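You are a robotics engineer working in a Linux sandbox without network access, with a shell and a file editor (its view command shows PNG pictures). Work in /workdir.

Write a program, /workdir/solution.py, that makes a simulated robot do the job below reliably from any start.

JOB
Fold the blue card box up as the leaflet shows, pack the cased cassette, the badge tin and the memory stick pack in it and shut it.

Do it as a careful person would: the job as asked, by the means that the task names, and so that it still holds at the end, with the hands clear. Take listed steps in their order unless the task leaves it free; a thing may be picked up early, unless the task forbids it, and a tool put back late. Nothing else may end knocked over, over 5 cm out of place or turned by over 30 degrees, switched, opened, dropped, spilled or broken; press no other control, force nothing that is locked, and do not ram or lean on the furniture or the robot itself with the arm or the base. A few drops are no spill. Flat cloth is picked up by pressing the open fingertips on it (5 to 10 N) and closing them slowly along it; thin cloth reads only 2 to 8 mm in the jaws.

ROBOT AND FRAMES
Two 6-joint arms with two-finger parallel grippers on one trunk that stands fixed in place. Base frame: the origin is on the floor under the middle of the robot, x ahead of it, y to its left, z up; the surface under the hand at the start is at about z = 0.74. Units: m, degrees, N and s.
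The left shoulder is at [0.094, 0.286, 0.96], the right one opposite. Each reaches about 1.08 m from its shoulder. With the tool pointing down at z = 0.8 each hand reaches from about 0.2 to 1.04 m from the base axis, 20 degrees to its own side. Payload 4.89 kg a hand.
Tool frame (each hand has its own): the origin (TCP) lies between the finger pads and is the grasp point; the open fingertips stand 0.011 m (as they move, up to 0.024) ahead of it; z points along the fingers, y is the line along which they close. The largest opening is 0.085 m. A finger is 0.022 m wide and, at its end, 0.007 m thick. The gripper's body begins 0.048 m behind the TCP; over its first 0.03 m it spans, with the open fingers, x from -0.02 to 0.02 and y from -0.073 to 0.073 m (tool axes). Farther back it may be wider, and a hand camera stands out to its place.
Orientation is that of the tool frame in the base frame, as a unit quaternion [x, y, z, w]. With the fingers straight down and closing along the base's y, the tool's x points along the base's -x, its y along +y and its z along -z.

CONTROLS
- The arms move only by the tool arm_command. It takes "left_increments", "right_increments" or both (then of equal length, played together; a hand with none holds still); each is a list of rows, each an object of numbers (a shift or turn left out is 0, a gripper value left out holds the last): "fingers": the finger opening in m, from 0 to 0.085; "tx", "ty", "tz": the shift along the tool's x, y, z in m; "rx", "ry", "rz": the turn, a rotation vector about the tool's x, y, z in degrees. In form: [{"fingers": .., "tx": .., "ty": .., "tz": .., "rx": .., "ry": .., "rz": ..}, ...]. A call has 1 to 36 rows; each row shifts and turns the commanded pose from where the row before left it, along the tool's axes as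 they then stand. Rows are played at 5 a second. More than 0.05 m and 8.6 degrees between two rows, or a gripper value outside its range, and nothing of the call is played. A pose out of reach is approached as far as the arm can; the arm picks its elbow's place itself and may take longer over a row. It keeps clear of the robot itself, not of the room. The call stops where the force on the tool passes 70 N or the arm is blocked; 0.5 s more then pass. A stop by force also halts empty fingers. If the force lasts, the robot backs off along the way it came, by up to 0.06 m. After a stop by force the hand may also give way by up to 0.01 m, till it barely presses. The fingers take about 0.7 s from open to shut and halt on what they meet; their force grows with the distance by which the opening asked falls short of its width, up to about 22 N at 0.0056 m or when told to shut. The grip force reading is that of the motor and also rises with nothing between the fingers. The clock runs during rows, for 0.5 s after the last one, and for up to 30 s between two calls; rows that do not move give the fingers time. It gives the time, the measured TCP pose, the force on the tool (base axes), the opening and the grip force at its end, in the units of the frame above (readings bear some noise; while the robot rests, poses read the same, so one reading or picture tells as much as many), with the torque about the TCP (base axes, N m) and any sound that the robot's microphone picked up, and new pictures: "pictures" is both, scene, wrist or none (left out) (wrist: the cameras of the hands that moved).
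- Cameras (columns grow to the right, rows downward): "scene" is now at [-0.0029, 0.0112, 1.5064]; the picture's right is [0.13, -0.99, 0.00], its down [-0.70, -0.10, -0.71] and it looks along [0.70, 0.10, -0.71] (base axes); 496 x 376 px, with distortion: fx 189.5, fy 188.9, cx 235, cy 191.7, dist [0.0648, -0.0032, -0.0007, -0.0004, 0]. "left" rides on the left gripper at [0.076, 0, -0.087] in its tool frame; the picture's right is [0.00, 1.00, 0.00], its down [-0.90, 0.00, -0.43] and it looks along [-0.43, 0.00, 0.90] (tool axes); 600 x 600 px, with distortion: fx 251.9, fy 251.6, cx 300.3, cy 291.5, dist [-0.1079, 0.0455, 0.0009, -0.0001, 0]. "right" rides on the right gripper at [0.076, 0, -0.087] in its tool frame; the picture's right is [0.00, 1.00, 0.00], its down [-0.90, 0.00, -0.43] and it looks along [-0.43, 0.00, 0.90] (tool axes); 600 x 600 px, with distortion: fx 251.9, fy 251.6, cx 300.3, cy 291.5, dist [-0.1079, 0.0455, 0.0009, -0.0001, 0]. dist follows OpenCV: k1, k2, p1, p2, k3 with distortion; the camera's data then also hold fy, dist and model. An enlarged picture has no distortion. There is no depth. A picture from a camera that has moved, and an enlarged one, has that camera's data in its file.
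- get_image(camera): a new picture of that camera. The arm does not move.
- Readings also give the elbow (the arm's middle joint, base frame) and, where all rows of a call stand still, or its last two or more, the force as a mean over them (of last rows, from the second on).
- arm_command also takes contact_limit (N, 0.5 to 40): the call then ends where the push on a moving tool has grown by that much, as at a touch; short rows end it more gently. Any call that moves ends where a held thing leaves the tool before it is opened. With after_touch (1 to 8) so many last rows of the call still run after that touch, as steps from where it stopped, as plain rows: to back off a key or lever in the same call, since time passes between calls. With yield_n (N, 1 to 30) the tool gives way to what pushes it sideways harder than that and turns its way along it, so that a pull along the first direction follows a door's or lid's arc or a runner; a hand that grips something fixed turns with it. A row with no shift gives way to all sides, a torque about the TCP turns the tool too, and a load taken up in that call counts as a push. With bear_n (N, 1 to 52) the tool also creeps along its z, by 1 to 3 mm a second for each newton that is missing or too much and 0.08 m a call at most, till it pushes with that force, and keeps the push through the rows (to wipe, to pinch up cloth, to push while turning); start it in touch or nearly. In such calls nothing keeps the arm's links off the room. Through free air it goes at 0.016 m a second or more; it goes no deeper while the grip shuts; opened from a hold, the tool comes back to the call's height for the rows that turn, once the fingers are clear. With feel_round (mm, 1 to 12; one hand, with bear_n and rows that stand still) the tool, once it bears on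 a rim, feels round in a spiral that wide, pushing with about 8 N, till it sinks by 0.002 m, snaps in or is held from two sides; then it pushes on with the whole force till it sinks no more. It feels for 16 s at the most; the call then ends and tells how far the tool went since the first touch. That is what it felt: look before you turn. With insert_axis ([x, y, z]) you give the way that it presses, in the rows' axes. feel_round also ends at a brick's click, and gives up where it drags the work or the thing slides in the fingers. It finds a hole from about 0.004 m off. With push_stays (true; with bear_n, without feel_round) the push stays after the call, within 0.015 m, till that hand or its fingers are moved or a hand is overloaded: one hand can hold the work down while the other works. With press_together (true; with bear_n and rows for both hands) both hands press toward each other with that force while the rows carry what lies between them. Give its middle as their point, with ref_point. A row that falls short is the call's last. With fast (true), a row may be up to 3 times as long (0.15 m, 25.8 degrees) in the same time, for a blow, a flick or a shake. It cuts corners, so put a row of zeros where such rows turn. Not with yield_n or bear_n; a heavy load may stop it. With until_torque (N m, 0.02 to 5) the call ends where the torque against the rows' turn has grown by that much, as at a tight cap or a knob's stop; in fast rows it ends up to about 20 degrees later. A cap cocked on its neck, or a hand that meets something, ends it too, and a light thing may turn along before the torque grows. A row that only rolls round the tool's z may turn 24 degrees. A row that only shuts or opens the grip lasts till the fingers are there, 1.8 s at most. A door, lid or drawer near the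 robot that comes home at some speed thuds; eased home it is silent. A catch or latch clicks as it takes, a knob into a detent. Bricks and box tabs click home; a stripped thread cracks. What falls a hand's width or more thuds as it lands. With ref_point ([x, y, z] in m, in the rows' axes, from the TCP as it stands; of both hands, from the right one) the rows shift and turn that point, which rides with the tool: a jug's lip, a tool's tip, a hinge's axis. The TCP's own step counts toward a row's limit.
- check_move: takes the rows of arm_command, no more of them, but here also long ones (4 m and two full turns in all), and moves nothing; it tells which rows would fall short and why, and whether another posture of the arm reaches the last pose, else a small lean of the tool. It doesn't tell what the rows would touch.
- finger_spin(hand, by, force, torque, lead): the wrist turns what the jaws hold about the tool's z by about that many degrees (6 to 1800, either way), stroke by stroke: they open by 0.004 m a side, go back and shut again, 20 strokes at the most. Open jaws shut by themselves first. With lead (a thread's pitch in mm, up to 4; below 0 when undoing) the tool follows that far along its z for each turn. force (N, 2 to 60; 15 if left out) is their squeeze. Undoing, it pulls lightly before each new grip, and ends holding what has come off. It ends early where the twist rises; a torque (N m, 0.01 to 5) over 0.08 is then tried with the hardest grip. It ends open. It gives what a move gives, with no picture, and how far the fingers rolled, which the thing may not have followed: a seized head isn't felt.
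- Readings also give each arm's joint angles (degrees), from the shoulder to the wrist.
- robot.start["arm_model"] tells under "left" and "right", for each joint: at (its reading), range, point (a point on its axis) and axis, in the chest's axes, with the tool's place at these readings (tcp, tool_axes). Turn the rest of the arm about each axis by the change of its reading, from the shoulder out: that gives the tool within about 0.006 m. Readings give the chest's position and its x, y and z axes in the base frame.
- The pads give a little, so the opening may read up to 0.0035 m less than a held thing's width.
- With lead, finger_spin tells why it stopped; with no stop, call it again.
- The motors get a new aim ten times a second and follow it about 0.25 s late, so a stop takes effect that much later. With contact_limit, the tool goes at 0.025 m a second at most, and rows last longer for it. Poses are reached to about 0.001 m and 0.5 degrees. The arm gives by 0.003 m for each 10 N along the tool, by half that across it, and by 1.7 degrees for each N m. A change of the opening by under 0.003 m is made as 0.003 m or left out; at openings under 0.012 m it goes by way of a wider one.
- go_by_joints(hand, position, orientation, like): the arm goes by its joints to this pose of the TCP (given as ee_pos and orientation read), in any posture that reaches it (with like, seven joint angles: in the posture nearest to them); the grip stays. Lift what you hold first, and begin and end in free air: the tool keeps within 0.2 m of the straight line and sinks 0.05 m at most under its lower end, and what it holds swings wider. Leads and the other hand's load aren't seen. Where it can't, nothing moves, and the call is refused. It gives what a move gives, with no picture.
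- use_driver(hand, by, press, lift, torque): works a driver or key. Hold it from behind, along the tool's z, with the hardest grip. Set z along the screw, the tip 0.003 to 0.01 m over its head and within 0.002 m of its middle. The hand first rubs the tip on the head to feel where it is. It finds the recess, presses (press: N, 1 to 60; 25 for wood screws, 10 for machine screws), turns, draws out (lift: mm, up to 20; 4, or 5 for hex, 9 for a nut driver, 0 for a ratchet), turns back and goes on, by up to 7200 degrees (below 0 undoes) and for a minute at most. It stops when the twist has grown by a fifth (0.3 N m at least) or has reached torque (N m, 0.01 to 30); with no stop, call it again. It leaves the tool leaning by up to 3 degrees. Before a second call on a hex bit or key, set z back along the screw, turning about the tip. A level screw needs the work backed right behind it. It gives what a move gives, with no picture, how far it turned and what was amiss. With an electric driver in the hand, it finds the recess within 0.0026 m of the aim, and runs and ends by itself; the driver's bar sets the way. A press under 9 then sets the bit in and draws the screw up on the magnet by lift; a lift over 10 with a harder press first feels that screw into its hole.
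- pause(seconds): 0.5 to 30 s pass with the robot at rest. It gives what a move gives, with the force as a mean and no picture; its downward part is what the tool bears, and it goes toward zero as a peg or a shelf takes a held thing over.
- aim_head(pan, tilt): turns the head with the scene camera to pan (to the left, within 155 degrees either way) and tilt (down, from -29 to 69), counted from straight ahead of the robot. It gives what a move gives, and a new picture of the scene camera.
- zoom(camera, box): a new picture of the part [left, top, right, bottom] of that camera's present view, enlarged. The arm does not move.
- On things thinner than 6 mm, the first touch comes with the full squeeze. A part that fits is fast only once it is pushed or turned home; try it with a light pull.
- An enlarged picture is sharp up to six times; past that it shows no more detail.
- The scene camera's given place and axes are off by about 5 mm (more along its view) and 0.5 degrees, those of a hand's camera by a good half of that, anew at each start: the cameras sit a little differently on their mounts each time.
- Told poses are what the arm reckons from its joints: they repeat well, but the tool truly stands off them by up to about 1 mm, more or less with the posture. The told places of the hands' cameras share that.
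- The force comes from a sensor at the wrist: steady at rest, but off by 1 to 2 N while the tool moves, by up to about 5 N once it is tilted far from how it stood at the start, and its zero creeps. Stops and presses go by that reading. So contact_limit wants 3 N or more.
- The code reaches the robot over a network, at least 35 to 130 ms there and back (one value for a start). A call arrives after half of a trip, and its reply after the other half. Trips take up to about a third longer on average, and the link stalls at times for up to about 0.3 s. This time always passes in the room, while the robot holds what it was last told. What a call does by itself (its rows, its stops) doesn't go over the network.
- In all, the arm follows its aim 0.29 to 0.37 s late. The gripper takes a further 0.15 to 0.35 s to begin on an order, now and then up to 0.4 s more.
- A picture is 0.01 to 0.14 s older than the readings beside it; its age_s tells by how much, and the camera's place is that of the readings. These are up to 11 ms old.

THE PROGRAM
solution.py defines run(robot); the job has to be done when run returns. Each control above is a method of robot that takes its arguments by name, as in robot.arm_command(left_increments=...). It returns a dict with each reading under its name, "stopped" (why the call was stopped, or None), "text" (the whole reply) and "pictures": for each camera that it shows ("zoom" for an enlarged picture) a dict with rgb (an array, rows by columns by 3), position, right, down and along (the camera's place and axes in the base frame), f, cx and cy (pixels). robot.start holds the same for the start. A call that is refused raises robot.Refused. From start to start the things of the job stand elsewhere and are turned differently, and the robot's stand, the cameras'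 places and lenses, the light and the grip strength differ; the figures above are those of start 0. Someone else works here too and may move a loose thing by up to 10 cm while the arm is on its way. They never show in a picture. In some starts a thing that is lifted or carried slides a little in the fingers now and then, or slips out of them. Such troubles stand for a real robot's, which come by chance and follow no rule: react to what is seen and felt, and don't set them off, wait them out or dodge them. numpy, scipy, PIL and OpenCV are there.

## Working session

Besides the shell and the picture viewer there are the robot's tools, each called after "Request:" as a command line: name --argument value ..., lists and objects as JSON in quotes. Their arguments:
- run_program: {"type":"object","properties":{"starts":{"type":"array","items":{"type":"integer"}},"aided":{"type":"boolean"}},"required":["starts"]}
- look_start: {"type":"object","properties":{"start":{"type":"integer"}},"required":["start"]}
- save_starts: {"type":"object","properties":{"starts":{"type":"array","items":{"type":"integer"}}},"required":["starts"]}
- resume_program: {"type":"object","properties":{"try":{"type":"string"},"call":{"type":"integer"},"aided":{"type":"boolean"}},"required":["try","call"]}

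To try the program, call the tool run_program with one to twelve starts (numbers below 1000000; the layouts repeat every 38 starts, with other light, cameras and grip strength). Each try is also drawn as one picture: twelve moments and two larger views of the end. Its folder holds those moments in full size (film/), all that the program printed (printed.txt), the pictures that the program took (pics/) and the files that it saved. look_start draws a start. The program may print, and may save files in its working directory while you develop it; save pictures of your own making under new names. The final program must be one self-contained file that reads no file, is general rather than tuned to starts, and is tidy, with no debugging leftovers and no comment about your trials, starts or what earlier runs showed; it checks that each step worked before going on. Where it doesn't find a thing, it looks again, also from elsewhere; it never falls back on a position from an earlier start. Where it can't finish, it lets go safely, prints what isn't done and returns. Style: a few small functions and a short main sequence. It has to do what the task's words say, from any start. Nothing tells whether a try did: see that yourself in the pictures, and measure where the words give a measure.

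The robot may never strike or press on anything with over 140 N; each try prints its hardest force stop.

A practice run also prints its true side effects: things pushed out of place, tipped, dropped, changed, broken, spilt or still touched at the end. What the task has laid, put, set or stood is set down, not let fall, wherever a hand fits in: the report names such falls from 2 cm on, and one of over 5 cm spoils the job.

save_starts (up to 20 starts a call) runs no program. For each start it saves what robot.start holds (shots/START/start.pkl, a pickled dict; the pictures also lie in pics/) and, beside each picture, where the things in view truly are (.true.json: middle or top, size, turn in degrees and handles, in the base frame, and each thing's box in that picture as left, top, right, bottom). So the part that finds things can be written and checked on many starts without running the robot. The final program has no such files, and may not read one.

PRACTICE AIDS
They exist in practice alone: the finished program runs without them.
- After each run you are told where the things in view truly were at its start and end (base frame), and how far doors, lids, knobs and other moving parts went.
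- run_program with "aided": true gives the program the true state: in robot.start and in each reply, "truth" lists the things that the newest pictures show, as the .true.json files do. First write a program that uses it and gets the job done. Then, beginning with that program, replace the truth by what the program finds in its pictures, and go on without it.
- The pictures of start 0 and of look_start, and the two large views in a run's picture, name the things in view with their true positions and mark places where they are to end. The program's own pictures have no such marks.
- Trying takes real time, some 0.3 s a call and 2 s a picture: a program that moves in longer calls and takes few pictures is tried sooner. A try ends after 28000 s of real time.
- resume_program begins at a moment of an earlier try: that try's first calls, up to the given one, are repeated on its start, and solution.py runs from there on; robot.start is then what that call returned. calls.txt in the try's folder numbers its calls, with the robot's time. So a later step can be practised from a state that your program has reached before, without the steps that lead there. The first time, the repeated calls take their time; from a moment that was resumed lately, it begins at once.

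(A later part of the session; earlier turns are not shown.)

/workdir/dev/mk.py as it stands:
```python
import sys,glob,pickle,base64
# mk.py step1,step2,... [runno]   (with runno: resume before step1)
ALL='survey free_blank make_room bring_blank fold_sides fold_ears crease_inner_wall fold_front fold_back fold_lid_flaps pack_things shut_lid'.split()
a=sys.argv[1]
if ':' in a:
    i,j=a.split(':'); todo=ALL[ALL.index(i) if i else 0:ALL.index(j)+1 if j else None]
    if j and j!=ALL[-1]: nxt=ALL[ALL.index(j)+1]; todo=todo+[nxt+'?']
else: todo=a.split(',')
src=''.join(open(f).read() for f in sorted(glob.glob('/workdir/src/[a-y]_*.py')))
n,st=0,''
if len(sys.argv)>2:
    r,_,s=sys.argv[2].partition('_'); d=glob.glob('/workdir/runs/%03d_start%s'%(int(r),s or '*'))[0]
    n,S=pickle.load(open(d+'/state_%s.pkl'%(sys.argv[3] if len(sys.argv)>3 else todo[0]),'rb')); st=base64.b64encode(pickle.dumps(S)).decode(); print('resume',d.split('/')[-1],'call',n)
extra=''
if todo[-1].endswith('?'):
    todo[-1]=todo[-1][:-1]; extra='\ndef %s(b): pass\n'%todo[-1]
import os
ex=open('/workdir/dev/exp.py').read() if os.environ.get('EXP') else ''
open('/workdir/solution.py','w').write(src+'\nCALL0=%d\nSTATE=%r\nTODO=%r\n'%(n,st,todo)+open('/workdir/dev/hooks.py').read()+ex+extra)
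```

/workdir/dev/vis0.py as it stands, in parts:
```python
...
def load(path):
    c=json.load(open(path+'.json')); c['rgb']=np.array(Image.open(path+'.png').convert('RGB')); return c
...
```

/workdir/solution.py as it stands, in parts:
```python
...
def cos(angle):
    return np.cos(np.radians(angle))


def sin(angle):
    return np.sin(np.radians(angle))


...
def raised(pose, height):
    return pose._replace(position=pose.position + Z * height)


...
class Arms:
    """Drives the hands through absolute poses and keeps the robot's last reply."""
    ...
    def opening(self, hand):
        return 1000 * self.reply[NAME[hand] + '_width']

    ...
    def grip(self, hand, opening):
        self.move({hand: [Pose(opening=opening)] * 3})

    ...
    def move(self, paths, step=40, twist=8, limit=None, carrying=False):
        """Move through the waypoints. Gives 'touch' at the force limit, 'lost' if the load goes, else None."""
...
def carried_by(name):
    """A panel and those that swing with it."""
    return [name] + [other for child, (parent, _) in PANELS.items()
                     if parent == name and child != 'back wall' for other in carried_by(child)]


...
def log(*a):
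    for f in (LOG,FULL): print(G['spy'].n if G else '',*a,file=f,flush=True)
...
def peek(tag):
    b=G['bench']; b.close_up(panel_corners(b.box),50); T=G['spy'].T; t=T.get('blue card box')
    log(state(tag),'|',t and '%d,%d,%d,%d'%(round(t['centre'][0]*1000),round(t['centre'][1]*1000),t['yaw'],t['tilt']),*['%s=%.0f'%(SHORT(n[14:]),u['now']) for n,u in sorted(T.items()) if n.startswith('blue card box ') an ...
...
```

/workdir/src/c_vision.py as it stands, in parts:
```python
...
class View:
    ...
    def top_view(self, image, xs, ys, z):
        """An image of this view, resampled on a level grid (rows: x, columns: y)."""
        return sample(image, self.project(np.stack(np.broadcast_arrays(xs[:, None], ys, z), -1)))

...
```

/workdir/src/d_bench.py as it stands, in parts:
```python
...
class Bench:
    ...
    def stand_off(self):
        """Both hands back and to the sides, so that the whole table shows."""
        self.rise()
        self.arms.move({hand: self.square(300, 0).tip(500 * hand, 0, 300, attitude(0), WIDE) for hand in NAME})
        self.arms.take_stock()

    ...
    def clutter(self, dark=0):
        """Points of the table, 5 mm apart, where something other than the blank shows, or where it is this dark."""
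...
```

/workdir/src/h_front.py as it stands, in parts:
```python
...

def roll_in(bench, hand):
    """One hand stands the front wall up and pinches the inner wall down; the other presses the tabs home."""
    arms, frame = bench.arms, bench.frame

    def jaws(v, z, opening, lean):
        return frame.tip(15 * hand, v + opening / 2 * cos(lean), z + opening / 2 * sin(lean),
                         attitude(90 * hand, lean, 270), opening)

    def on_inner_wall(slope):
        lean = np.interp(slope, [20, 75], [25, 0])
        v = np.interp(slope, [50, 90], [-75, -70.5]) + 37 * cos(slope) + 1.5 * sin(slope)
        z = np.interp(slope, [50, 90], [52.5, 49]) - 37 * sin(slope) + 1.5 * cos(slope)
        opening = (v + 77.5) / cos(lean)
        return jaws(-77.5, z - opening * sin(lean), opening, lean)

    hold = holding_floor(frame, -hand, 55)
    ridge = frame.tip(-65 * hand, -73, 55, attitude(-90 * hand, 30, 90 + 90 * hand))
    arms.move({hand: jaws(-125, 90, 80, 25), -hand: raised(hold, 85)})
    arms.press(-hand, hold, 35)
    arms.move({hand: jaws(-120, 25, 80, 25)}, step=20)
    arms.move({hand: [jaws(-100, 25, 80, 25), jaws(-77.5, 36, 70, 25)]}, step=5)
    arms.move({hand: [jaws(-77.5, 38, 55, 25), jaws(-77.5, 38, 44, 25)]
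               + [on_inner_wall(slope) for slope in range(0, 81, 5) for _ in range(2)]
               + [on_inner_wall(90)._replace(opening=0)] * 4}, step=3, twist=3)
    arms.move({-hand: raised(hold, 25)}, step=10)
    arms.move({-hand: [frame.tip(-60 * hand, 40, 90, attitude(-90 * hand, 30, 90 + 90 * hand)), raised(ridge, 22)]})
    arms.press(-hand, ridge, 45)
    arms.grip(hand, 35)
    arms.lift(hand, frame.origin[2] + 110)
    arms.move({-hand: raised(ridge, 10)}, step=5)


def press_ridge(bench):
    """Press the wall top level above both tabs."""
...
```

```bash
cd /workdir; sed -n '/== fold_front/,/== fold_back/p' runs/073_start7/log.txt | cut -c1-200; sed -n '/== fold_front/,/== fold_back/p' runs/073_start7/full.txt | grep "roll_in\|heard" | cut -c1-160; cat src/c_vision.py
```

```text
241 == fold_front t=519
248 look 0.87 624.1,-115.5,-90.2 T(625,-115,-90,0) rbe=94/89
263 look 0.89 625.4,-114.9,-90.3 T(627,-115,-90,0) fw=49 rbe=94/89
271   STOP stopped in row 30 (left hand): the held thing left the tool; the commanded pose is now the
284 look 0.73 627.4,-114.1,-89.7 T(629,-114,-90,0) fw=91 ls=90/85 rs=90/86
307   STOP stopped in row 36 (right hand): the held thing left the tool; the commanded pose is now th
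315    heard: click, click
321 look 0.69 626.8,-116.0,-89.8 T(628,-115,-90,0) fw=93
336 look 0.67 627.3,-115.7,-89.9 T(628,-115,-90,0)
336 == fold_back t=698
264 roll_in:1190 L[-14,-89,106]F[-0,1,0]w80 R[15,54,91]F[0,2,1]w0 
269 roll_in:1192 L[-15,-84,42]F[-0,1,1]w80 R[15,55,5]F[1,-7,35]w0 
270 roll_in:1193 L[-15,-47,50]F[-0,-2,-2]w70 R[15,55,5]F[1,-5,34]w0 
272 roll_in:1194 L[-15,-69,17]F[-1,12,5]w12 R[15,57,4]F[-0,-2,35]w0 
273 roll_in:1197 L[-14,-72,15]F[-2,2,7]w9 R[15,54,30]F[0,2,-0]w0 
274 roll_in:1198 L[-14,-73,15]F[-2,3,6]w9 R[65,-74,76]F[-1,2,1]w0 
280 roll_in:1202 L[-15,-73,110]F[-1,0,0]w35 R[66,-74,63]F[-1,2,1]w0 
299 roll_in:1190 L[-14,55,92]F[-1,-0,-0]w0 R[15,-88,105]F[0,1,1]w80 
305 roll_in:1192 L[-14,56,4]F[-4,-8,34]w0 R[14,-84,40]F[-0,1,1]w80 
306 roll_in:1193 L[-14,56,5]F[-4,-6,34]w0 R[15,-46,50]F[1,-3,-1]w70 
308 roll_in:1194 L[-14,59,4]F[-1,-1,35]w0 R[15,-71,13]F[1,6,3]w9 
309 roll_in:1197 L[-16,55,30]F[-1,-0,-1]w0 R[15,-72,13]F[0,1,8]w9 
310 roll_in:1198 L[-65,-73,75]F[-0,1,-0]w0 R[15,-72,13]F[1,1,6]w9 
315    heard: click, click
317 roll_in:1202 L[-66,-72,63]F[-1,0,-1]w0 R[15,-72,108]F[0,2,0]w35 


# ------------------------------------------------------------------ pictures

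BROWN = np.float32([0.26, -0.42])                # about the table's log red/green and log blue/green


class View:
    """A picture, its camera, and the correction for the way that camera sits on its mount.

    Its tint tells how much redder and how much bluer each pixel is than the brown table.
    """

    def __init__(self, picture, camera, mounts):
        self.picture, self.camera, self.mounts = picture, camera, mounts
        self.rgb = cv2.GaussianBlur(picture['rgb'].astype(np.float32), (0, 0), 0.7)
        self.axes = np.array([picture['right'], picture['down'], picture['along']])
        self.eye = 1000 * np.array(picture['position']) + mounts[camera][:3] @ self.axes
        red, green, blue = np.moveaxis(self.rgb + 6, -1, 0)
        self.tint = np.dstack([np.log(red / green), np.log(blue / green)])
        pixels = self.project(np.mgrid[520:950:6, -600:700:6, 740:741].reshape(3, 1, -1).T)
        samples = sample(np.dstack([self.tint, red]), pixels)
        brown = (np.linalg.norm(samples[..., :2] - BROWN, axis=2) < 0.25) & (np.abs(samples[..., 2] - 145) < 105)
        if camera != 'scene':
            brown &= pixels[..., 1] < picture['cy']              # the gripper fills the lower half
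        self.tint -= np.median(samples[brown, :2], 0) if brown.sum() > 30 else BROWN

    def project(self, points, mount=None):
        mount = self.mounts[self.camera] if mount is None else mount
        picture = self.picture
        seen = ((points - 1000 * np.array(picture['position'])) @ self.axes.T - mount[:3]) @ turn(mount[3:], 0.1)
        x, y = np.moveaxis(seen[..., :2] / np.maximum(seen[..., 2:], 1), -1, 0)
        if picture.get('dist') is not None:
            k1, k2, p1, p2, k3 = picture['dist']
            r = x * x + y * y
            gain = 1 + r * (k1 + r * (k2 + r * k3))
            x, y = (x * gain + 2 * p1 * x * y + p2 * (r + 2 * x * x),
                    y * gain + 2 * p2 * x * y + p1 * (r + 2 * y * y))
        return np.stack([picture['f'] * x + picture['cx'], picture.get('fy', picture['f']) * y + picture['cy']], -1)

    def top_view(self, image, xs, ys, z):
        """An image of this view, resampled on a level grid (rows: x, columns: y)."""
        return sample(image, self.project(np.stack(np.broadcast_arrays(xs[:, None], ys, z), -1)))

    def blue(self):
        redder, bluer = np.moveaxis(self.tint, -1, 0)
        return ramp(bluer - redder, 0.55, 0.75) * ramp(bluer, 0.25, 0.35) * ramp(self.rgb[..., 0], 245, 225)

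    def teal(self):
        redder, bluer = np.moveaxis(self.tint, -1, 0)
        return ramp(-redder, 0.35, 0.5) * ramp(bluer, 0.3, 0.2)

    def off_table(self):
        """The tint against the table close by, which changes with the light on it."""
        def blur(image):
            small = cv2.resize(image, None, fx=0.2, fy=0.2, interpolation=cv2.INTER_AREA)
            return cv2.resize(cv2.GaussianBlur(small, (0, 0), 5), image.shape[1::-1]).reshape(image.shape)

        table_tint = np.zeros(2, np.float32)
        for _ in range(2):
            table = np.float32(np.linalg.norm(self.tint - table_tint, axis=2) < 0.13)
            table = cv2.erode(table, np.ones((3, 3)))[..., None]
            table_tint = (blur(self.tint * table) + 0.03 * table_tint) / (blur(table) + 0.03)
        return np.moveaxis(self.tint - table_tint, -1, 0)


def sample(image, pixels):
    pixels = np.clip(pixels, -10, 5000).astype(np.float32)
    return cv2.remap(image.astype(np.float32), pixels[..., 0], pixels[..., 1], cv2.INTER_LINEAR)


def ramp(value, low, high):
    return np.clip((value - low) / (high - low), 0, 1)


def match(view, evidence, solids, around, reach, yaws, cell):
    """Slide the silhouette of convex solids over the table; gives the best score, place and yaw.

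    `evidence` has two layers: what should fill the silhouette, and what should not lie round it.
    """
    def shadow(solid):
        rays = around + solid - view.eye
        return ((view.eye + rays * ((around[2] - view.eye[2]) / rays[:, 2:]) - around) / cell)[:, 1::-1]

    shadows = {yaw: [shadow(solid @ turn(Z, yaw).T) for solid in solids] for yaw in yaws}
    border, span = int(np.ceil(8 / cell)), int(reach / cell)
    half = int(max(np.abs(points).max() for parts in shadows.values() for points in parts)) + border + 2
    steps = cell * np.arange(-half - span, half + span + 1)
    top = view.top_view(evidence, around[0] + steps, around[1] + steps, around[2])
    best = -np.inf, around, 0
    for yaw, parts in shadows.items():
        stamp = np.zeros((2 * half + 1, 2 * half + 1), np.uint8)
        for points in parts:
            cv2.fillConvexPoly(stamp, cv2.convexHull(np.int32(16 * (points + half))), 1, shift=4)
        ring = cv2.dilate(stamp, cv2.getStructuringElement(cv2.MORPH_ELLIPSE, (2 * border + 1,) * 2)) - stamp
        kernel = np.dstack([stamp / stamp.sum(), -(ring / ring.sum())]).astype(np.float32)
        scores = cv2.matchTemplate(top, kernel, cv2.TM_CCORR)
        _, score, _, (column, row) = cv2.minMaxLoc(scores)
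        if score > best[0]:
            best = score, around + cell * np.array([row - span, column - span, 0]), yaw
    return best


def border_points(placed, chosen, faces):
    """Where the chosen border samples lie, on the inner (+1) or the outer (-1) face of the card."""
    points = BORDER[chosen] + faces[:, None] * Z * CARD / 2
    for name, (rotation, shift) in placed.items():
        own = OWNER[chosen] == name
        points[own] = points[own] @ rotation.T + shift
    return points


def find_edges(view, box, reach):
    """Pair the model's visible blue borders with borders in the picture, up to `reach` pixels off.

    Gives the samples' indices, their faces, their normals in the picture, the pixels found and
    how far off these are (inf: none found).
    """
    placed = placements(box)
    rotations = np.array([placed[name][0] for name in OWNER])
    out, up = np.einsum('nij,nj->ni', rotations, BORDER_NORMAL), rotations[:, :, 2]
    sight = unit(view.eye - border_points(placed, slice(None), np.zeros(len(OWNER))))
    facing = (sight * up).sum(1)
    points = border_points(placed, slice(None), np.sign(facing))
    pixels = view.project(points)
    along = unit(view.project(points + np.cross(out, up)) - pixels)
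    normals = along[:, ::-1] * [1, -1]
    normals *= np.sign(((view.project(points + out) - pixels) * normals).sum(1))[:, None]
    shows_cut = IS_CUT & ((sight * out).sum(1) > 0.45)
    chosen = np.flatnonzero(
        (np.abs(facing) > 0.12) & (first_hit(placed, view.eye, points - out) < 2)
        & (shows_cut & (first_hit(placed, view.eye, points + 1.5 * out) < 1)
           | np.isinf(first_hit(placed, view.eye, points + 3.5 * out)))
        & (np.abs(pixels / view.rgb.shape[1::-1] - 0.5) < 0.49).all(1))
    if not len(chosen):
        return chosen, facing[chosen], normals[chosen], pixels[chosen], facing[chosen]
    pixels, normals, along = pixels[chosen], normals[chosen], along[chosen]
    offsets = np.arange(-reach - 1.5, reach + 1.6, 0.25)
    line = pixels[:, None] + offsets[:, None] * normals[:, None]
    layers = np.dstack([view.rgb[..., 2] - view.rgb[..., 0], view.blue()])
    profile = np.mean([sample(layers, line + k * along[:, None]) for k in (-2, -1, 0, 1, 2)], 0)
    drop = (profile[:, 3:-9, 0] - profile[:, 9:-3, 0]) * (profile[:, :-12, 1] > 0.5) * (profile[:, 12:, 1] < 0.6)
    best = np.argmax(drop / (1 + (offsets[6:-6] / (2 * reach)) ** 2), 1)
    off = offsets[6:-6][best]
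    found = (drop.max(1) > 6) & (np.abs(off) < reach)
    return chosen, np.sign(facing[chosen]), normals, pixels + off[:, None] * normals, np.where(found, off, np.inf)


def agreement(view, box, panels=PANELS):
    """Of these panels' borders that should show: how many do, and how many there are."""
    chosen, _, _, _, off = find_edges(view, box, 3)
    off = off[np.isin(OWNER[chosen], list(panels))]
    return np.exp(-(off / 1.5) ** 2).sum(), len(off)


def best_angle(view, box, name):
    """The angle of a crease at which the panels that it carries agree best with the picture."""
    def score(angle):
        shown, due = agreement(view, {**box, name: angle}, carried_by(name))
        return shown - 0.4 * due - abs(angle - box[name]) / 20

    return max(np.arange(-15.0, 126, 1.5), key=score)


def fit(views, box, spread, reaches=(8, 4, 3, 3)):
    """Refine the box's values (and cameras' mounts) named in `spread`, which tells how far off each may be."""
    values = {**box, **views[0].mounts}
    prior = np.hstack([values[key] for key in spread])
    scale = np.hstack([np.broadcast_to(spread[key], np.shape(values[key])) for key in spread])
    ends = np.cumsum([np.size(values[key]) for key in spread])

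    def unpack(vector):
        return {**values, **{key: part if len(part) > 1 else part[0]
                             for key, part in zip(spread, np.split(vector, ends))}}

    def misfit(vector):
        trial = unpack(vector)
        placed = placements(trial)
        return np.hstack([((view.project(border_points(placed, chosen, faces), trial[view.camera]) - pixels)
                           * normals).sum(1) for view, (chosen, faces, normals, pixels) in zip(views, pairs)]
                         + [(vector - prior) / scale])

    vector = prior
    for reach in reaches:
        pairs = [[part[np.isfinite(edges[-1])] for part in edges[:-1]]
                 for edges in (find_edges(view, values, reach) for view in views)]
        vector = least_squares(misfit, vector, loss='cauchy', f_scale=reach / 4, x_scale=scale, max_nfev=8).x
        values = unpack(vector)
        views[0].mounts.update({camera: values[camera] for camera in views[0].mounts})
    return {key: values[key] for key in box}


# The things to pack, each with the ways it may lie: length, width (between the jaws) and height.
CASSETTE, TIN, PACK = 'cased cassette', 'badge tin', 'memory stick pack'
STANCES = {CASSETTE: [(109, 17, 70), (109, 70, 17)], TIN: [(51, 51, 18)], PACK: [(78, 34, 17), (78, 17, 34)]}
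Thing = namedtuple('Thing', 'score name size place yaw')


def thing_evidence(view, name):
    """Where a thing's colours show: the cassette red, the tin grey, the pack yellow, and all white in glare."""
    redder, bluer = view.off_table()
    other = 1 - np.maximum(view.blue(), ramp(-redder, 0.4, 0.5))
    foreign = ramp(np.hypot(redder, bluer), 0.08, 0.16) * other
    pale = ramp(bluer, 0.06, 0.14) * other
    if name == CASSETTE:
        own = np.maximum(ramp(redder, 0.12, 0.28), pale * ramp(view.rgb[..., 0], 130, 170))
    elif name == TIN:
        own = pale * ramp(-redder, 0.04, 0.1)
    else:
        own = np.max([ramp(-redder, 0.04, 0.1) * ramp(-0.5 * redder - bluer, 0, 0.06),
                      ramp(-redder - bluer, 0.15, 0.3), foreign * ramp(view.rgb[..., 1], 225, 240)], 0) * other
    return np.dstack([own, np.maximum(1.2 * own, 0.4 * foreign)])


def thing_solid(name, size):
    """What shows in a thing's colours: only the top of the tin, whose side mirrors the table."""
    length, width, height = size
    if name == TIN:
        return np.array([(length / 2 * cos(a), width / 2 * sin(a), height) for a in range(0, 360, 15)])
    return np.array([(u * length / 2, v * width / 2, z) for u in (-1, 1) for v in (-1, 1)
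                     for z in (0, height)])


def find_thing(view, name, places, reach, fine):
    """The best match of a thing near each of these places, the best of them first."""
    evidence, found = thing_evidence(view, name), []
    for size in STANCES[name]:
        solids = [thing_solid(name, size)]
        for place in places:
            score, place, yaw = match(view, evidence, solids, place, reach, [0] if name == TIN else range(0, 180, 10), 3)
            for span in (6, 2, 1) if fine else ():
                yaws = [0] if name == TIN else yaw + np.arange(-span, span + 1)
                score, place, yaw = match(view, evidence, solids, place, 6 + span, yaws, 0.75)
            found.append(Thing(score, name, size, place, nearest(yaw, -10, 180)))
    return sorted(found, key=lambda thing: -thing.score)
```

```bash
cd /workdir; python3 - <<'EOF'
import re
p='src/h_front.py'; s=open(p).read()
s=s.replace('''    """One hand stands the front wall up and pinches the inner wall down; the other presses the tabs home."""''','''    """One hand stands the front wall up and pinches the inner wall down; the other presses the tabs home.

    Gives False if the jaws catch the inner wall by its edge instead.
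    """''')
s=s.replace("+ 37 * cos(slope)","+ 36 * cos(slope)").replace("- 37 * sin(slope)","- 36 * sin(slope)")
s=s.replace('''    arms.move({hand: [jaws(-100, 25, 80, 25), jaws(-77.5, 36, 70, 25)]}, step=5)
    arms.move({hand: [jaws(-77.5, 38, 55, 25), jaws(-77.5, 38, 44, 25)]
               + [on_inner_wall(slope) for slope in range(0, 81, 5) for _ in range(2)]
               + [on_inner_wall(90)._replace(opening=0)] * 4}, step=3, twist=3)
''','''    arms.move({hand: [jaws(-100, 25, 80, 25), jaws(-77.5, 45, 70, 25)]}, step=5)
    arms.move({hand: [jaws(-77.5, 45, opening, 25) for opening in (55, 42, 42, 42)]}, step=3)
    arms.move({hand: [on_inner_wall(slope) for slope in range(0, 81, 5) for _ in range(2)]
               + [on_inner_wall(90)._replace(opening=0)] * 4}, step=3, twist=3)
    if arms.opening(hand) > 25:
        arms.grip(hand, 80)
        arms.move({hand: [jaws(-120, 25, 80, 25), jaws(-125, 90, 80, 25)]}, step=10)
        arms.move({-hand: raised(hold, 6)}, step=5)
        return False
''')
s=s.replace('''    arms.move({-hand: raised(ridge, 10)}, step=5)

''','''    arms.move({-hand: raised(ridge, 10)}, step=5)
    return True

''')
s=s.replace('''        roll_in(bench, hand)
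        bench.box.update(dict.fromkeys(carried_by('front wall') + carried_by('left side')
                                       + carried_by('right side'), 90.0))
''','''        if roll_in(bench, hand):
            bench.box.update(dict.fromkeys(carried_by('front wall') + carried_by('left side')
                                           + carried_by('right side'), 90.0))
''')
open(p,'w').write(s)
EOF
cat > dev/exp.py <<'EOF'
import inspect
_src=open('solution.py').read() if False else None
_roll=roll_in
_mv=Arms.move
J={'n':0}
def _mv2(a,paths,*x,**k):
    f=sys._getframe(1)
    if f.f_code.co_name=='roll_in' and J['n']==0:
        for h,p in paths.items():
            if isinstance(p,list) and len(p)==4 and p[-1].opening==42:
                J['n']=1; log('forcing jam'); paths={h:[raised(q,-14)._replace(opening=60) for q in p]+[raised(p[-1],-14)]*3}
    r=_mv(a,paths,*x,**k)
    if f.f_code.co_name=='roll_in': peek('L%d'%f.f_lineno)
    return r
Arms.move=_mv2
G['show']=('fw','wt','iw')
EOF
EXP=1 python3 dev/mk.py fold_front 93_90; ls runs/093_start86/film
```

```text
resume 093_start90 call 353
00_0s.png
01_33s.png
02_72s.png
03_125s.png
04_180s.png
05_253s.png
06_352s.png
07_493s.png
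08_642s.png
09_792s.png
10_928s.png
11_1057s.png
```

Request:
resume_program --try "093_start90" --call 353 --aided true

```text
start 90: the program ran to its end; ended at 887 s after 90 calls; force stops 0; side effects: none; picture: runs/094_start90/film.png
truly, at the start (base frame, m): blue card box middle [0.667, 0.021, 0.742], turned -168.0 degrees; cased cassette middle [0.788, 0.204, 0.775], turned -3.0 degrees; blue card box inside top [0.667, 0.019, 0.743], turned -168.0 degrees; badge tin middle [0.734, 0.283, 0.749], turned 134.0 degrees; memory stick pack middle [0.885, 0.069, 0.748], turned 95.0 degrees; cover nut middle [0.704, 0.49, 0.855], turned -90.0 degrees; head cover middle [0.704, 0.49, 0.827], turned -90.0 degrees; tape echo mix knob middle [0.65, 0.406, 0.778], turned to 135.0 degrees (shut 0.0, open 270.0); tape echo repeat knob middle [0.65, 0.448, 0.778], turned to 135.0 degrees (shut 0.0, open 270.0); tape echo time knob middle [0.65, 0.49, 0.778], turned to 135.0 degrees (shut 0.0, open 270.0); blue card box right back ear middle [0.57, -0.099, 0.741], turned to 0.0 degrees (shut 90.0, open 0.0); tape echo middle [0.739, 0.49, 0.8], turned -90.0 degrees; blue card box right lid wing middle [0.599, -0.193, 0.743], turned to -0.0 degrees (shut 90.0, open 0.0); blue card box right side middle [0.55, -0.003, 0.742], turned to 0.0 degrees (shut 90.0, open 0.0); blue card box back wall middle [0.687, -0.076, 0.742], turned to 0.1 degrees (shut 90.0, open 0.0); blue card box lid middle [0.706, -0.168, 0.742], turned to 0.6 degrees (shut 90.0, open 0.0)
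truly, at the end (base frame, m): blue card box middle [0.578, -0.066, 0.741], turned -91.0 degrees; cased cassette middle [0.538, 0.602, 0.775], turned 0.0 degrees; blue card box inside top [0.579, -0.066, 0.743], turned -91.0 degrees; badge tin middle [0.54, 0.522, 0.749], turned 136.0 degrees; memory stick pack middle [0.539, 0.423, 0.748], turned 180.0 degrees; blue card box left side middle [0.579, 0.03, 0.764], turned to 90.7 degrees (shut 90.0, open 0.0); teal t-shirt middle [0.724, -0.405, 0.766], its own corners (two of the hem, then the upper outer ends) [[0.669, -0.429, 0.746], [0.695, -0.384, 0.742], [0.734, -0.442, 0.741], [0.72, -0.252, 0.749]], the middle of its top edge [0.766, -0.368, 0.742], 21% lying open; blue card box right side middle [0.576, -0.163, 0.764], turned to 90.7 degrees (shut 90.0, open 0.0); blue card box left front ear middle [0.505, 0.002, 0.764], turned to 89.6 degrees (shut 90.0, open 0.0); blue card box left back ear middle [0.651, 0.003, 0.764], turned to 91.2 degrees (shut 90.0, open 0.0); blue card box right back ear middle [0.651, -0.138, 0.764], turned to 86.9 degrees (shut 90.0, open 0.0); blue card box right front ear middle [0.503, -0.133, 0.764], turned to 89.6 degrees (shut 90.0, open 0.0); tape echo mix knob middle [0.65, 0.406, 0.778], turned to 135.0 degrees (shut 0.0, open 270.0); blue card box wall top middle [0.504, -0.065, 0.787], turned to 89.4 degrees (shut 90.0, open 0.0); tape echo repeat knob middle [0.65, 0.448, 0.778], turned to 135.0 degrees (shut 0.0, open 270.0); blue card box inner wall middle [0.508, -0.065, 0.764], turned to 89.7 degrees (shut 90.0, open 0.0)
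truly, parts that move: tape echo mix knob turns from 0 (shut) to 270 (open) degrees: 135 at the start, 135 to 135 on the way, 135 at the end; tape echo repeat knob turns from 0 (shut) to 270 (open) degrees: 135 at the start, 135 to 135 on the way, 135 at the end; tape echo time knob turns from 0 (shut) to 270 (open) degrees: 135 at the start, 135 to 135 on the way, 135 at the end; blue card box right back ear turns from 90 (shut) to 0 (open) degrees: 0 at the start, -12.5 to 156.8 on the way, 86.9 at the end; blue card box right lid wing turns from 90 (shut) to 0 (open) degrees: -0 at the start, -0 to 0.7 on the way, 0.5 at the end; blue card box right side turns from 90 (shut) to 0 (open) degrees: 0 at the start, 0 to 140.4 on the way, 90.7 at the end; blue card box back wall turns from 90 (shut) to 0 (open) degrees: 0.1 at the start, -0.7 to 0.4 on the way, 0 at the end; blue card box lid turns from 90 (shut) to 0 (open) degrees: 0.6 at the start, -0.4 to 0.6 on the way, 0 at the end
```

```bash
cd /workdir; cat runs/094_start90/log.txt | cut -c1-170
```

```text
353 == fold_front t=0
360 look 0.86 575.3,-66.4,-90.0 T(575,-66,-90,0) rfe=89/85 rbe=95/87
374 look 0.89 576.2,-66.7,-90.2 T(577,-66,-90,0) fw=49 rbe=95/87
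376 L1255 L[-16,-88,106]F[1,1,1]w80 R[15,55,91]F[-0,-3,1]w0 | 577,-66,-90,0 fw=50 iw=88 wt=1
382 L1257 L[-16,-83,41]F[1,1,1]w80 R[15,55,4]F[1,-12,37]w0 | 577,-65,-90,0 fw=50 iw=88 wt=1
384 L1258 L[-16,-45,58]F[2,-1,-1]w71 R[15,55,4]F[1,-11,36]w0 | 577,-65,-90,0 fw=89 iw=88 wt=1
384 forcing jam
386 L1259 L[-16,-60,39]F[-0,-7,1]w46 R[15,57,5]F[2,-7,35]w0 | 579,-65,-91,0 fw=76 iw=98 wt=-3
389 L1260 L[-16,-63,25]F[-0,16,18]w41 R[15,57,4]F[1,-4,33]w0 | 580,-65,-91,0 fw=78 iw=121 wt=2
392 L1264 L[-15,-88,106]F[2,1,-0]w80 R[15,57,4]F[0,-4,33]w0 | 579,-65,-91,0 fw=51 iw=89 wt=2
394 L1265 L[-15,-87,106]F[1,2,0]w80 R[15,55,12]F[0,-3,1]w0 | 578,-66,-91,0 fw=50 iw=89 wt=2
398 look 0.88 577.3,-66.4,-90.4 T(578,-66,-91,0) fw=50 rbe=95/87
400 L1255 L[-15,55,91]F[1,-1,-1]w0 R[15,-89,106]F[0,2,-1]w81 | 578,-66,-91,0 fw=50 iw=89 wt=2
406 L1257 L[-16,56,5]F[-3,-10,32]w0 R[16,-84,41]F[0,2,-0]w81 | 578,-66,-91,0 fw=50 iw=89 wt=2
408 L1258 L[-16,56,5]F[-3,-8,32]w0 R[15,-46,59]F[-0,-1,-3]w71 | 579,-66,-91,0 fw=86 iw=89 wt=2
410 L1259 L[-16,57,5]F[-2,-5,31]w0 R[15,-59,53]F[-0,1,-1]w42 | 580,-66,-90,0 fw=84 iw=89 wt=2
411   STOP stopped in row 20 (right hand): the held thing left the tool; the commanded pose is now th
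413 L1260 L[-15,57,5]F[-2,-5,34]w0 R[15,-70,16]F[-1,8,4]w9 | 580,-66,-91,0 fw=91 iw=124 wt=54
415 L1267 L[-15,54,31]F[1,-1,-1]w0 R[15,-73,15]F[0,0,9]w9 | 578,-67,-91,0 fw=91 iw=122 wt=58
417 L1268 L[-65,-74,75]F[0,-1,-1]w0 R[15,-73,15]F[-1,0,8]w9 | 578,-67,-91,0 fw=91 iw=121 wt=58
421    heard: click, click
424 L1272 L[-65,-74,63]F[0,-1,-1]w0 R[16,-74,110]F[-0,-0,-0]w35 | 577,-67,-91,0 fw=89 iw=98 wt=81
428 look 0.84 577.1,-67.5,-90.7 T(577,-67,-91,0) fw=90 wt=90/81
443 look 0.84 577.5,-67.2,-90.7 T(578,-66,-91,0)
443 done t=886
```

View /workdir/runs/093_start86/film.png

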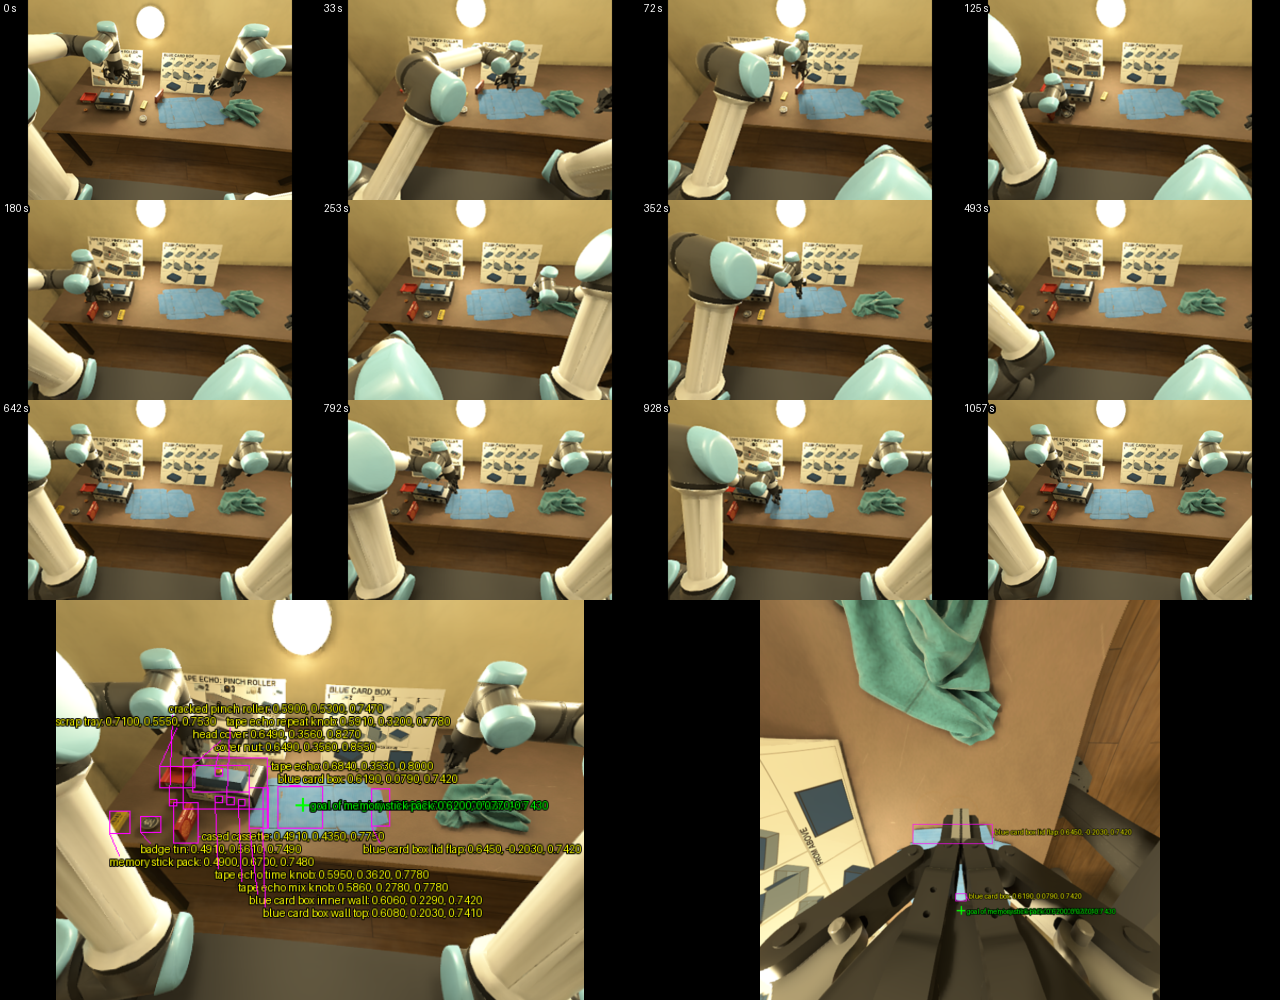

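```bash
cd /workdir; for s in 86 124; do sed -n '/== survey/,$p' runs/093_start$s/log.txt | grep -v "above\|pick" | cut -c1-150 | sed -n '1,60p' | grep -v "^[0-9]* look 0.9" ; done; python3 - <<'EOF'
import pickle,glob,sys
sys.path.insert(0,'.')
for d in sorted(glob.glob('runs/093_*')):
    for st in ('free_blank','make_room','bring_blank'):
        try:
            n,S=pickle.load(open(d+'/state_%s.pkl'%st,'rb')); print(d,st,n,S['edge'],S['right_limit'],[round(S['box'][k]) for k in ('x','y','yaw')])
        except Exception as e: print(d,st,e)
EOF
```

```text
0 == survey t=0
5 look 0.75 642.0,-146.8,-171.2 T(644,-154,-171,0)
11 look 0.75 642.8,-146.5,-171.2 T(644,-154,-171,0)
20 calibrated 644.5,-154.6,-171.2 T(644,-154,-171,0) [ 9.2 -0.8 -0.2  1.5 -2.   0.6] [ 0.4  1.6 -1.6  3.8  4.7  1.4] z 739.8
22 edge 421.0
23 == free_blank t=45
25 caught 287 [ 27.  294.5]
26 teal 4285 [ 691.3 -570.1]
28 look 0.75 644.5,-154.7,-171.2 T(644,-154,-171,0)
81 look 0.75 644.5,-154.8,-171.2 T(644,-154,-171,0)
96   STOP stopped in row 3 (left hand): the held thing left the tool; the commanded pose is now the 
97 drag [-12.6  53.5] 0
102 look 0.76 637.7,-114.9,-170.2 T(636,-115,-170,0)
104 caught 270 [ 25.3 294.5]
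106 look 0.76 637.7,-115.0,-170.2 T(636,-115,-170,0)
121 drag [-9.5 54.2] 0
126 look 0.76 632.1,-70.1,-169.9 T(631,-70,-170,0)
128 caught 279 [ 26.3 294.2]
159 slid [  3.1 265.5] 85 [-72.7 237.5]
164 look 0.77 659.8,-59.2,-171.6 T(659,-60,-171,0)
166 caught 13 [ 76.5 308.8]
168 look 0.78 659.8,-59.2,-171.6 T(659,-60,-171,0)
183 drag [-16.8  52.4] 0
184   STOP stopped in row 3 (left hand): the held thing left the tool; the commanded pose is now the 
189 look 0.78 647.2,-9.0,-170.2 T(646,-9,-170,0)
191 caught 0 
192 teal 5665 [ 664.1 -524.9]
202 teal 5422 [ 688.1 -559.8]
203 == make_room t=388
205 look 0.77 647.2,-9.1,-170.2 T(646,-9,-170,0)
245 look 0.78 647.2,-9.0,-170.2 T(646,-9,-170,0)
257 == bring_blank t=493
259 look 0.78 647.2,-9.0,-170.2 T(646,-9,-170,0)
262 drag [-25.2 107.1] 0
267 look 0.74 636.5,58.6,-170.2 T(635,58,-170,0)
270   STOP stopped in row 3 (left hand): the held thing left the tool; the commanded pose is now the 
271 drag [-26.6  90.9] 0
276 look 0.74 636.3,59.0,-170.4 T(635,58,-170,0)
279 drag [-26.2  90.6] 0
284 look 0.74 635.5,60.0,-170.6 T(634,59,-170,0)
287 drag [-25.2  89.5] 0
292 look 0.73 634.5,61.1,-170.8 T(633,61,-171,0)
295   STOP stopped in row 3 (left hand): the held thing left the tool; the commanded pose is now the 
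296 drag [-24.   88.5] 0
301 look 0.73 628.4,71.0,-172.1 T(627,70,-172,0)
304   STOP stopped in row 3 (left hand): the held thing left the tool; the commanded pose is now the 
305 drag [-16.3  78.8] 0
310 look 0.73 625.7,73.9,-173.2 T(624,73,-173,0)
313   STOP stopped in row 3 (left hand): the held thing left the tool; the commanded pose is now the 
314 drag [-12.4  75.9] 0
319 look 0.73 624.3,75.6,-173.6 T(623,75,-174,0)
322 drag [-10.6  74.4] 0
327 look 0.73 623.3,76.4,-174.0 T(622,76,-174,0)
330 drag [-9.1 73.6] 0
335 look 0.74 623.2,76.4,-174.0 T(622,76,-174,0)
338 drag [-8.9 73.6] 0
343 look 0.73 623.2,76.6,-174.1 T(621,76,-174,0)
346   STOP stopped in row 3 (left hand): the held thing left the tool; the commanded pose is now the 
347 drag [-8.9 73.4] 0
352 look 0.73 623.0,76.7,-174.1 T(621,76,-174,0)
0 == survey t=0
5 look 0.75 638.3,-157.4,-171.5 T(644,-154,-171,0)
11 look 0.75 638.0,-157.1,-171.5 T(644,-154,-171,0)
20 calibrated 643.7,-155.2,-171.3 T(644,-154,-171,0) [ 0.7 -4.3  6.3 -3.6 -1.6 -1.1] [ 0.7  4.2 -2.6  2.9  3.3  4.3] z 739.5
22 edge 420.0
23 == free_blank t=41
25 caught 288 [ 27.4 294.1]
26 teal 4394 [ 689.6 -571.9]
28 look 0.75 643.7,-155.2,-171.3 T(644,-154,-171,0)
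81 look 0.75 643.7,-155.2,-171.3 T(644,-154,-171,0)
96   STOP stopped in row 3 (left hand): the held thing left the tool; the commanded pose is now the 
97 drag [-12.6  53.5] 0
102 look 0.76 635.6,-112.5,-170.7 T(635,-111,-171,0)
104 caught 274 [ 25.  294.3]
106 look 0.76 635.6,-112.4,-170.7 T(635,-111,-171,0)
121 drag [-10.2  54. ] 0
126 look 0.76 630.7,-67.5,-169.7 T(630,-67,-169,0)
128 caught 285 [ 28.1 293.9]
160 slid [  4.3 265.5] 83 [-72.7 237.5]
165 look 0.78 670.7,-54.8,-178.3 T(670,-54,-178,0)
167 caught 142 [ 74.  292.6]
185 slid [ 75.2 265.5] 12 [-62.7 237.5]
190 look 0.76 686.9,-57.6,-183.1 T(686,-57,177,0)
192 caught 63 [ 71.7 303.3]
194 look 0.77 686.9,-57.7,-183.1 T(686,-57,177,0)
209 drag [-21.3  50.7] 0
210   STOP stopped in row 3 (left hand): the held thing left the tool; the commanded pose is now the 
215 look 0.79 673.3,-12.5,-181.4 T(672,-12,179,0)
217 caught 0 
218 teal 5590 [ 656.  -519.7]
228 teal 5500 [ 687.6 -567.9]
229 == make_room t=441
231 look 0.78 673.3,-12.5,-181.4 T(672,-12,179,0)
271 look 0.78 673.3,-12.5,-181.4 T(672,-12,179,0)
283 == bring_blank t=542
285 look 0.79 673.3,-12.4,-181.4 T(672,-12,179,0)
288 drag [-34.3 104.5] 0
293 look 0.79 662.4,41.0,-180.4 T(661,41,180,0)
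296 drag [-41.  102.1] 0
301 look 0.79 653.1,48.0,-183.0 T(651,48,177,0)
304 drag [-29.7  97.3] 0
309 look 0.79 648.6,51.5,-184.2 T(647,51,176,0)
312 drag [-23.9  93.6] 0
317 look 0.79 647.5,52.3,-184.4 T(646,52,176,0)
320 drag [-22.5  92.7] 0
325 look 0.78 646.4,53.1,-184.7 T(645,53,176,0)
328 drag [-21.1  91.9] 0
333 look 0.78 645.3,54.0,-184.9 T(644,54,176,0)
336 drag [-19.8  91. ] 0
341 look 0.78 645.0,54.0,-184.9 T(643,54,176,0)
344 drag [-19.5  91. ] 0
349 look 0.78 644.5,54.3,-184.9 T(643,54,175,0)
352 drag [-18.9  90.7] 0
357 look 0.78 644.0,54.7,-185.0 T(642,54,175,0)
360 drag [-18.3  90.3] 0
365 look 0.78 643.4,54.9,-185.1 T(642,55,175,0)
368 drag [-17.7  90.1] 0
373 look 0.78 643.2,55.1,-185.1 T(641,55,175,0)
376 drag [-17.4  89.9] 0
381 look 0.78 642.8,55.2,-185.1 T(641,55,175,0)
runs/093_start124 free_blank 23 420.0 -435.0 [644, -155, -171]
runs/093_start124 make_room 229 420.0 -180.0 [673, -12, -181]
runs/093_start124 bring_blank 283 420.0 -180.0 [673, -12, -181]
runs/093_start79 free_blank 23 519.0 -425.0 [731, -174, -199]
runs/093_start79 make_room 130 519.0 -405.0 [718, -123, -198]
runs/093_start79 bring_blank 144 519.0 -405.0 [718, -123, -198]
runs/093_start81 free_blank 23 422.0 -430.0 [648, -253, -121]
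runs/093_start81 make_room 105 422.0 -410.0 [641, -201, -123]
runs/093_start81 bring_blank 119 422.0 -410.0 [641, -201, -123]
runs/093_start84 free_blank 23 520.0 -280.0 [696, 11, -172]
runs/093_start84 make_room 107 520.0 -260.0 [690, 58, -172]
runs/093_start84 bring_blank 121 520.0 -260.0 [690, 58, -172]
runs/093_start85 free_blank 23 420.0 -375.0 [645, -173, -198]
runs/093_start85 make_room [Errno 2] No such file or directory: 'runs/093_start85/state_make_room.pkl'
runs/093_start85 bring_blank [Errno 2] No such file or directory: 'runs/093_start85/state_bring_blank.pkl'
runs/093_start86 free_blank 23 421.0 -320.0 [644, -155, -171]
runs/093_start86 make_room 203 421.0 -175.0 [647, -9, -170]
runs/093_start86 bring_blank 257 421.0 -175.0 [647, -9, -170]
runs/093_start87 free_blank 23 419.0 -415.0 [606, -146, -259]
runs/093_start87 make_room 25 419.0 -415.0 [606, -146, -259]
runs/093_start87 bring_blank 92 419.0 -415.0 [606, -146, -259]
runs/093_start88 free_blank 23 471.0 -415.0 [719, -168, -226]
runs/093_start88 make_room 25 471.0 -415.0 [719, -168, -226]
runs/093_start88 bring_blank 92 471.0 -415.0 [719, -168, -226]
runs/093_start90 free_blank 23 470.0 -280.0 [667, 20, -168]
runs/093_start90 make_room 128 470.0 -255.0 [660, 68, -168]
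runs/093_start90 bring_blank 142 470.0 -255.0 [660, 68, -168]
runs/093_start91 free_blank 23 469.0 -315.0 [773, -112, -273]
runs/093_start91 make_room 25 469.0 -315.0 [773, -112, -273]
runs/093_start91 bring_blank 92 469.0 -315.0 [773, -111, -273]
```

```bash
cd /workdir; cat > dev/exp.py <<'EOF'
def cl(b):
    b.stand_off()
    pts=b.clutter(); view=G['view']
    xs,ys=b.edge+np.arange(-20,520,1.5),np.arange(750,-700,-1.5)
    im=np.uint8(np.clip(view.top_view(view.picture['rgb'],xs,ys,b.box['z']),0,255)).copy()
    for x,y in pts: cv2.circle(im,(int((750-y)/1.5),int((x-b.edge+20)/1.5)),1,(255,0,255),-1)
    cv2.imwrite('clutter.png',im[::-1,:,::-1]); cv2.imwrite('ov.png',view.picture['rgb'][...,::-1])
    log(pts[(pts[:,1]<-170)&(pts[:,1]>-300)].tolist()[:40])
EOF
EXP=1 python3 dev/mk.py cl 93_86 make_room
```

```text
resume 093_start86 call 203
```

Request:
resume_program --try "093_start86" --call 203 --aided true

```text
start 86: the program ran to its end; ended at 390 s after 2 calls; force stops 0; side effects: none; picture: runs/095_start86/film.png
truly, at the start (base frame, m): blue card box middle [0.644, -0.154, 0.742], turned -171.0 degrees; cased cassette middle [0.753, 0.019, 0.775], turned -26.0 degrees; blue card box inside top [0.644, -0.156, 0.743], turned -171.0 degrees; badge tin middle [0.546, 0.116, 0.749], turned -11.0 degrees; memory stick pack middle [0.674, 0.127, 0.748], turned -12.0 degrees; cover nut middle [0.654, 0.34, 0.855], turned -90.0 degrees; head cover middle [0.654, 0.34, 0.827], turned -90.0 degrees; tape echo mix knob middle [0.6, 0.256, 0.778], turned to 135.0 degrees (shut 0.0, open 270.0); tape echo repeat knob middle [0.6, 0.298, 0.778], turned to 135.0 degrees (shut 0.0, open 270.0); tape echo time knob middle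 [0.6, 0.34, 0.778], turned to 135.0 degrees (shut 0.0, open 270.0); tape echo middle [0.689, 0.34, 0.8], turned -90.0 degrees; blue card box right back ear middle [0.541, -0.27, 0.742], turned to 0.0 degrees (shut 90.0, open 0.0); blue card box right lid wing middle [0.566, -0.365, 0.743], turned to -0.0 degrees (shut 90.0, open 0.0); blue card box right side middle [0.526, -0.172, 0.742], turned to -0.0 degrees (shut 90.0, open 0.0); blue card box back wall middle [0.659, -0.252, 0.742], turned to 0.3 degrees (shut 90.0, open 0.0); blue card box lid middle [0.673, -0.345, 0.743], turned to 0.8 degrees (shut 90.0, open 0.0)
truly, at the end (base frame, m): blue card box middle [0.646, -0.009, 0.741], turned -170.0 degrees; cased cassette middle [0.491, 0.435, 0.775], turned 0.0 degrees; blue card box inside top [0.646, -0.011, 0.743], turned -170.0 degrees; badge tin middle [0.489, 0.348, 0.749], turned -11.0 degrees; memory stick pack middle [0.491, 0.256, 0.748], turned 0.0 degrees; cracked pinch roller middle [0.59, 0.53, 0.747], turned -90.0 degrees; cover nut middle [0.654, 0.34, 0.855], turned -90.0 degrees; tape echo time knob middle [0.6, 0.34, 0.778], turned to 135.0 degrees (shut 0.0, open 270.0); head cover middle [0.654, 0.34, 0.827], turned -90.0 degrees
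truly, parts that move: tape echo mix knob turns from 0 (shut) to 270 (open) degrees: 135 at the start, 135 to 135 on the way, 135 at the end; tape echo repeat knob turns from 0 (shut) to 270 (open) degrees: 135 at the start, 135 to 135 on the way, 135 at the end; tape echo time knob turns from 0 (shut) to 270 (open) degrees: 135 at the start, 135 to 135 on the way, 135 at the end; blue card box right back ear turns from 90 (shut) to 0 (open) degrees: 0 at the start, 0 to 0.4 on the way, 0.4 at the end; blue card box right lid wing turns from 90 (shut) to 0 (open) degrees: -0 at the start, -0 to 1.3 on the way, 1.2 at the end; blue card box right side turns from 90 (shut) to 0 (open) degrees: -0 at the start, -0 to 1.3 on the way, 0.8 at the end; blue card box back wall turns from 90 (shut) to 0 (open) degrees: 0.3 at the start, -0.6 to 0.5 on the way, 0 at the end; blue card box lid turns from 90 (shut) to 0 (open) degrees: 0.8 at the start, -0.1 to 0.8 on the way, -0 at the end
```

```bash
cd /workdir; cat runs/095_start86/log.txt | cut -c1-700
```

```text
203 == cl t=0
205 [[841.0, -295.0], [841.0, -290.0], [841.0, -285.0], [841.0, -280.0], [841.0, -275.0], [841.0, -270.0], [841.0, -265.0], [841.0, -260.0], [841.0, -255.0], [841.0, -245.0], [841.0, -240.0], [841.0, -235.0], [841.0, -230.0], [841.0, -225.0], [841.0, -220.0], [841.0, -215.0], [841.0, -210.0], [841.0, -190.0], [841.0, -185.0], [841.0, -180.0], [846.0, -295.0], [846.0, -290.0], [846.0, -285.0], [846.0, -280.0], [846.0, -275.0], [846.0, -270.0], [846.0, -265.0], [846.0, -260.0], [846.0, -255.0], [846.0, -250.0], [846.0, -245.0], [846.0, -240.0], [846.0, -235.0], [846.0, -230.0], [846.0, -225.0], [846.0, -220.0], [846.0, -215.0], [846.0, -210.0], [846.0, -205.0], [846.0, -200.0]]
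205 done t=390
```

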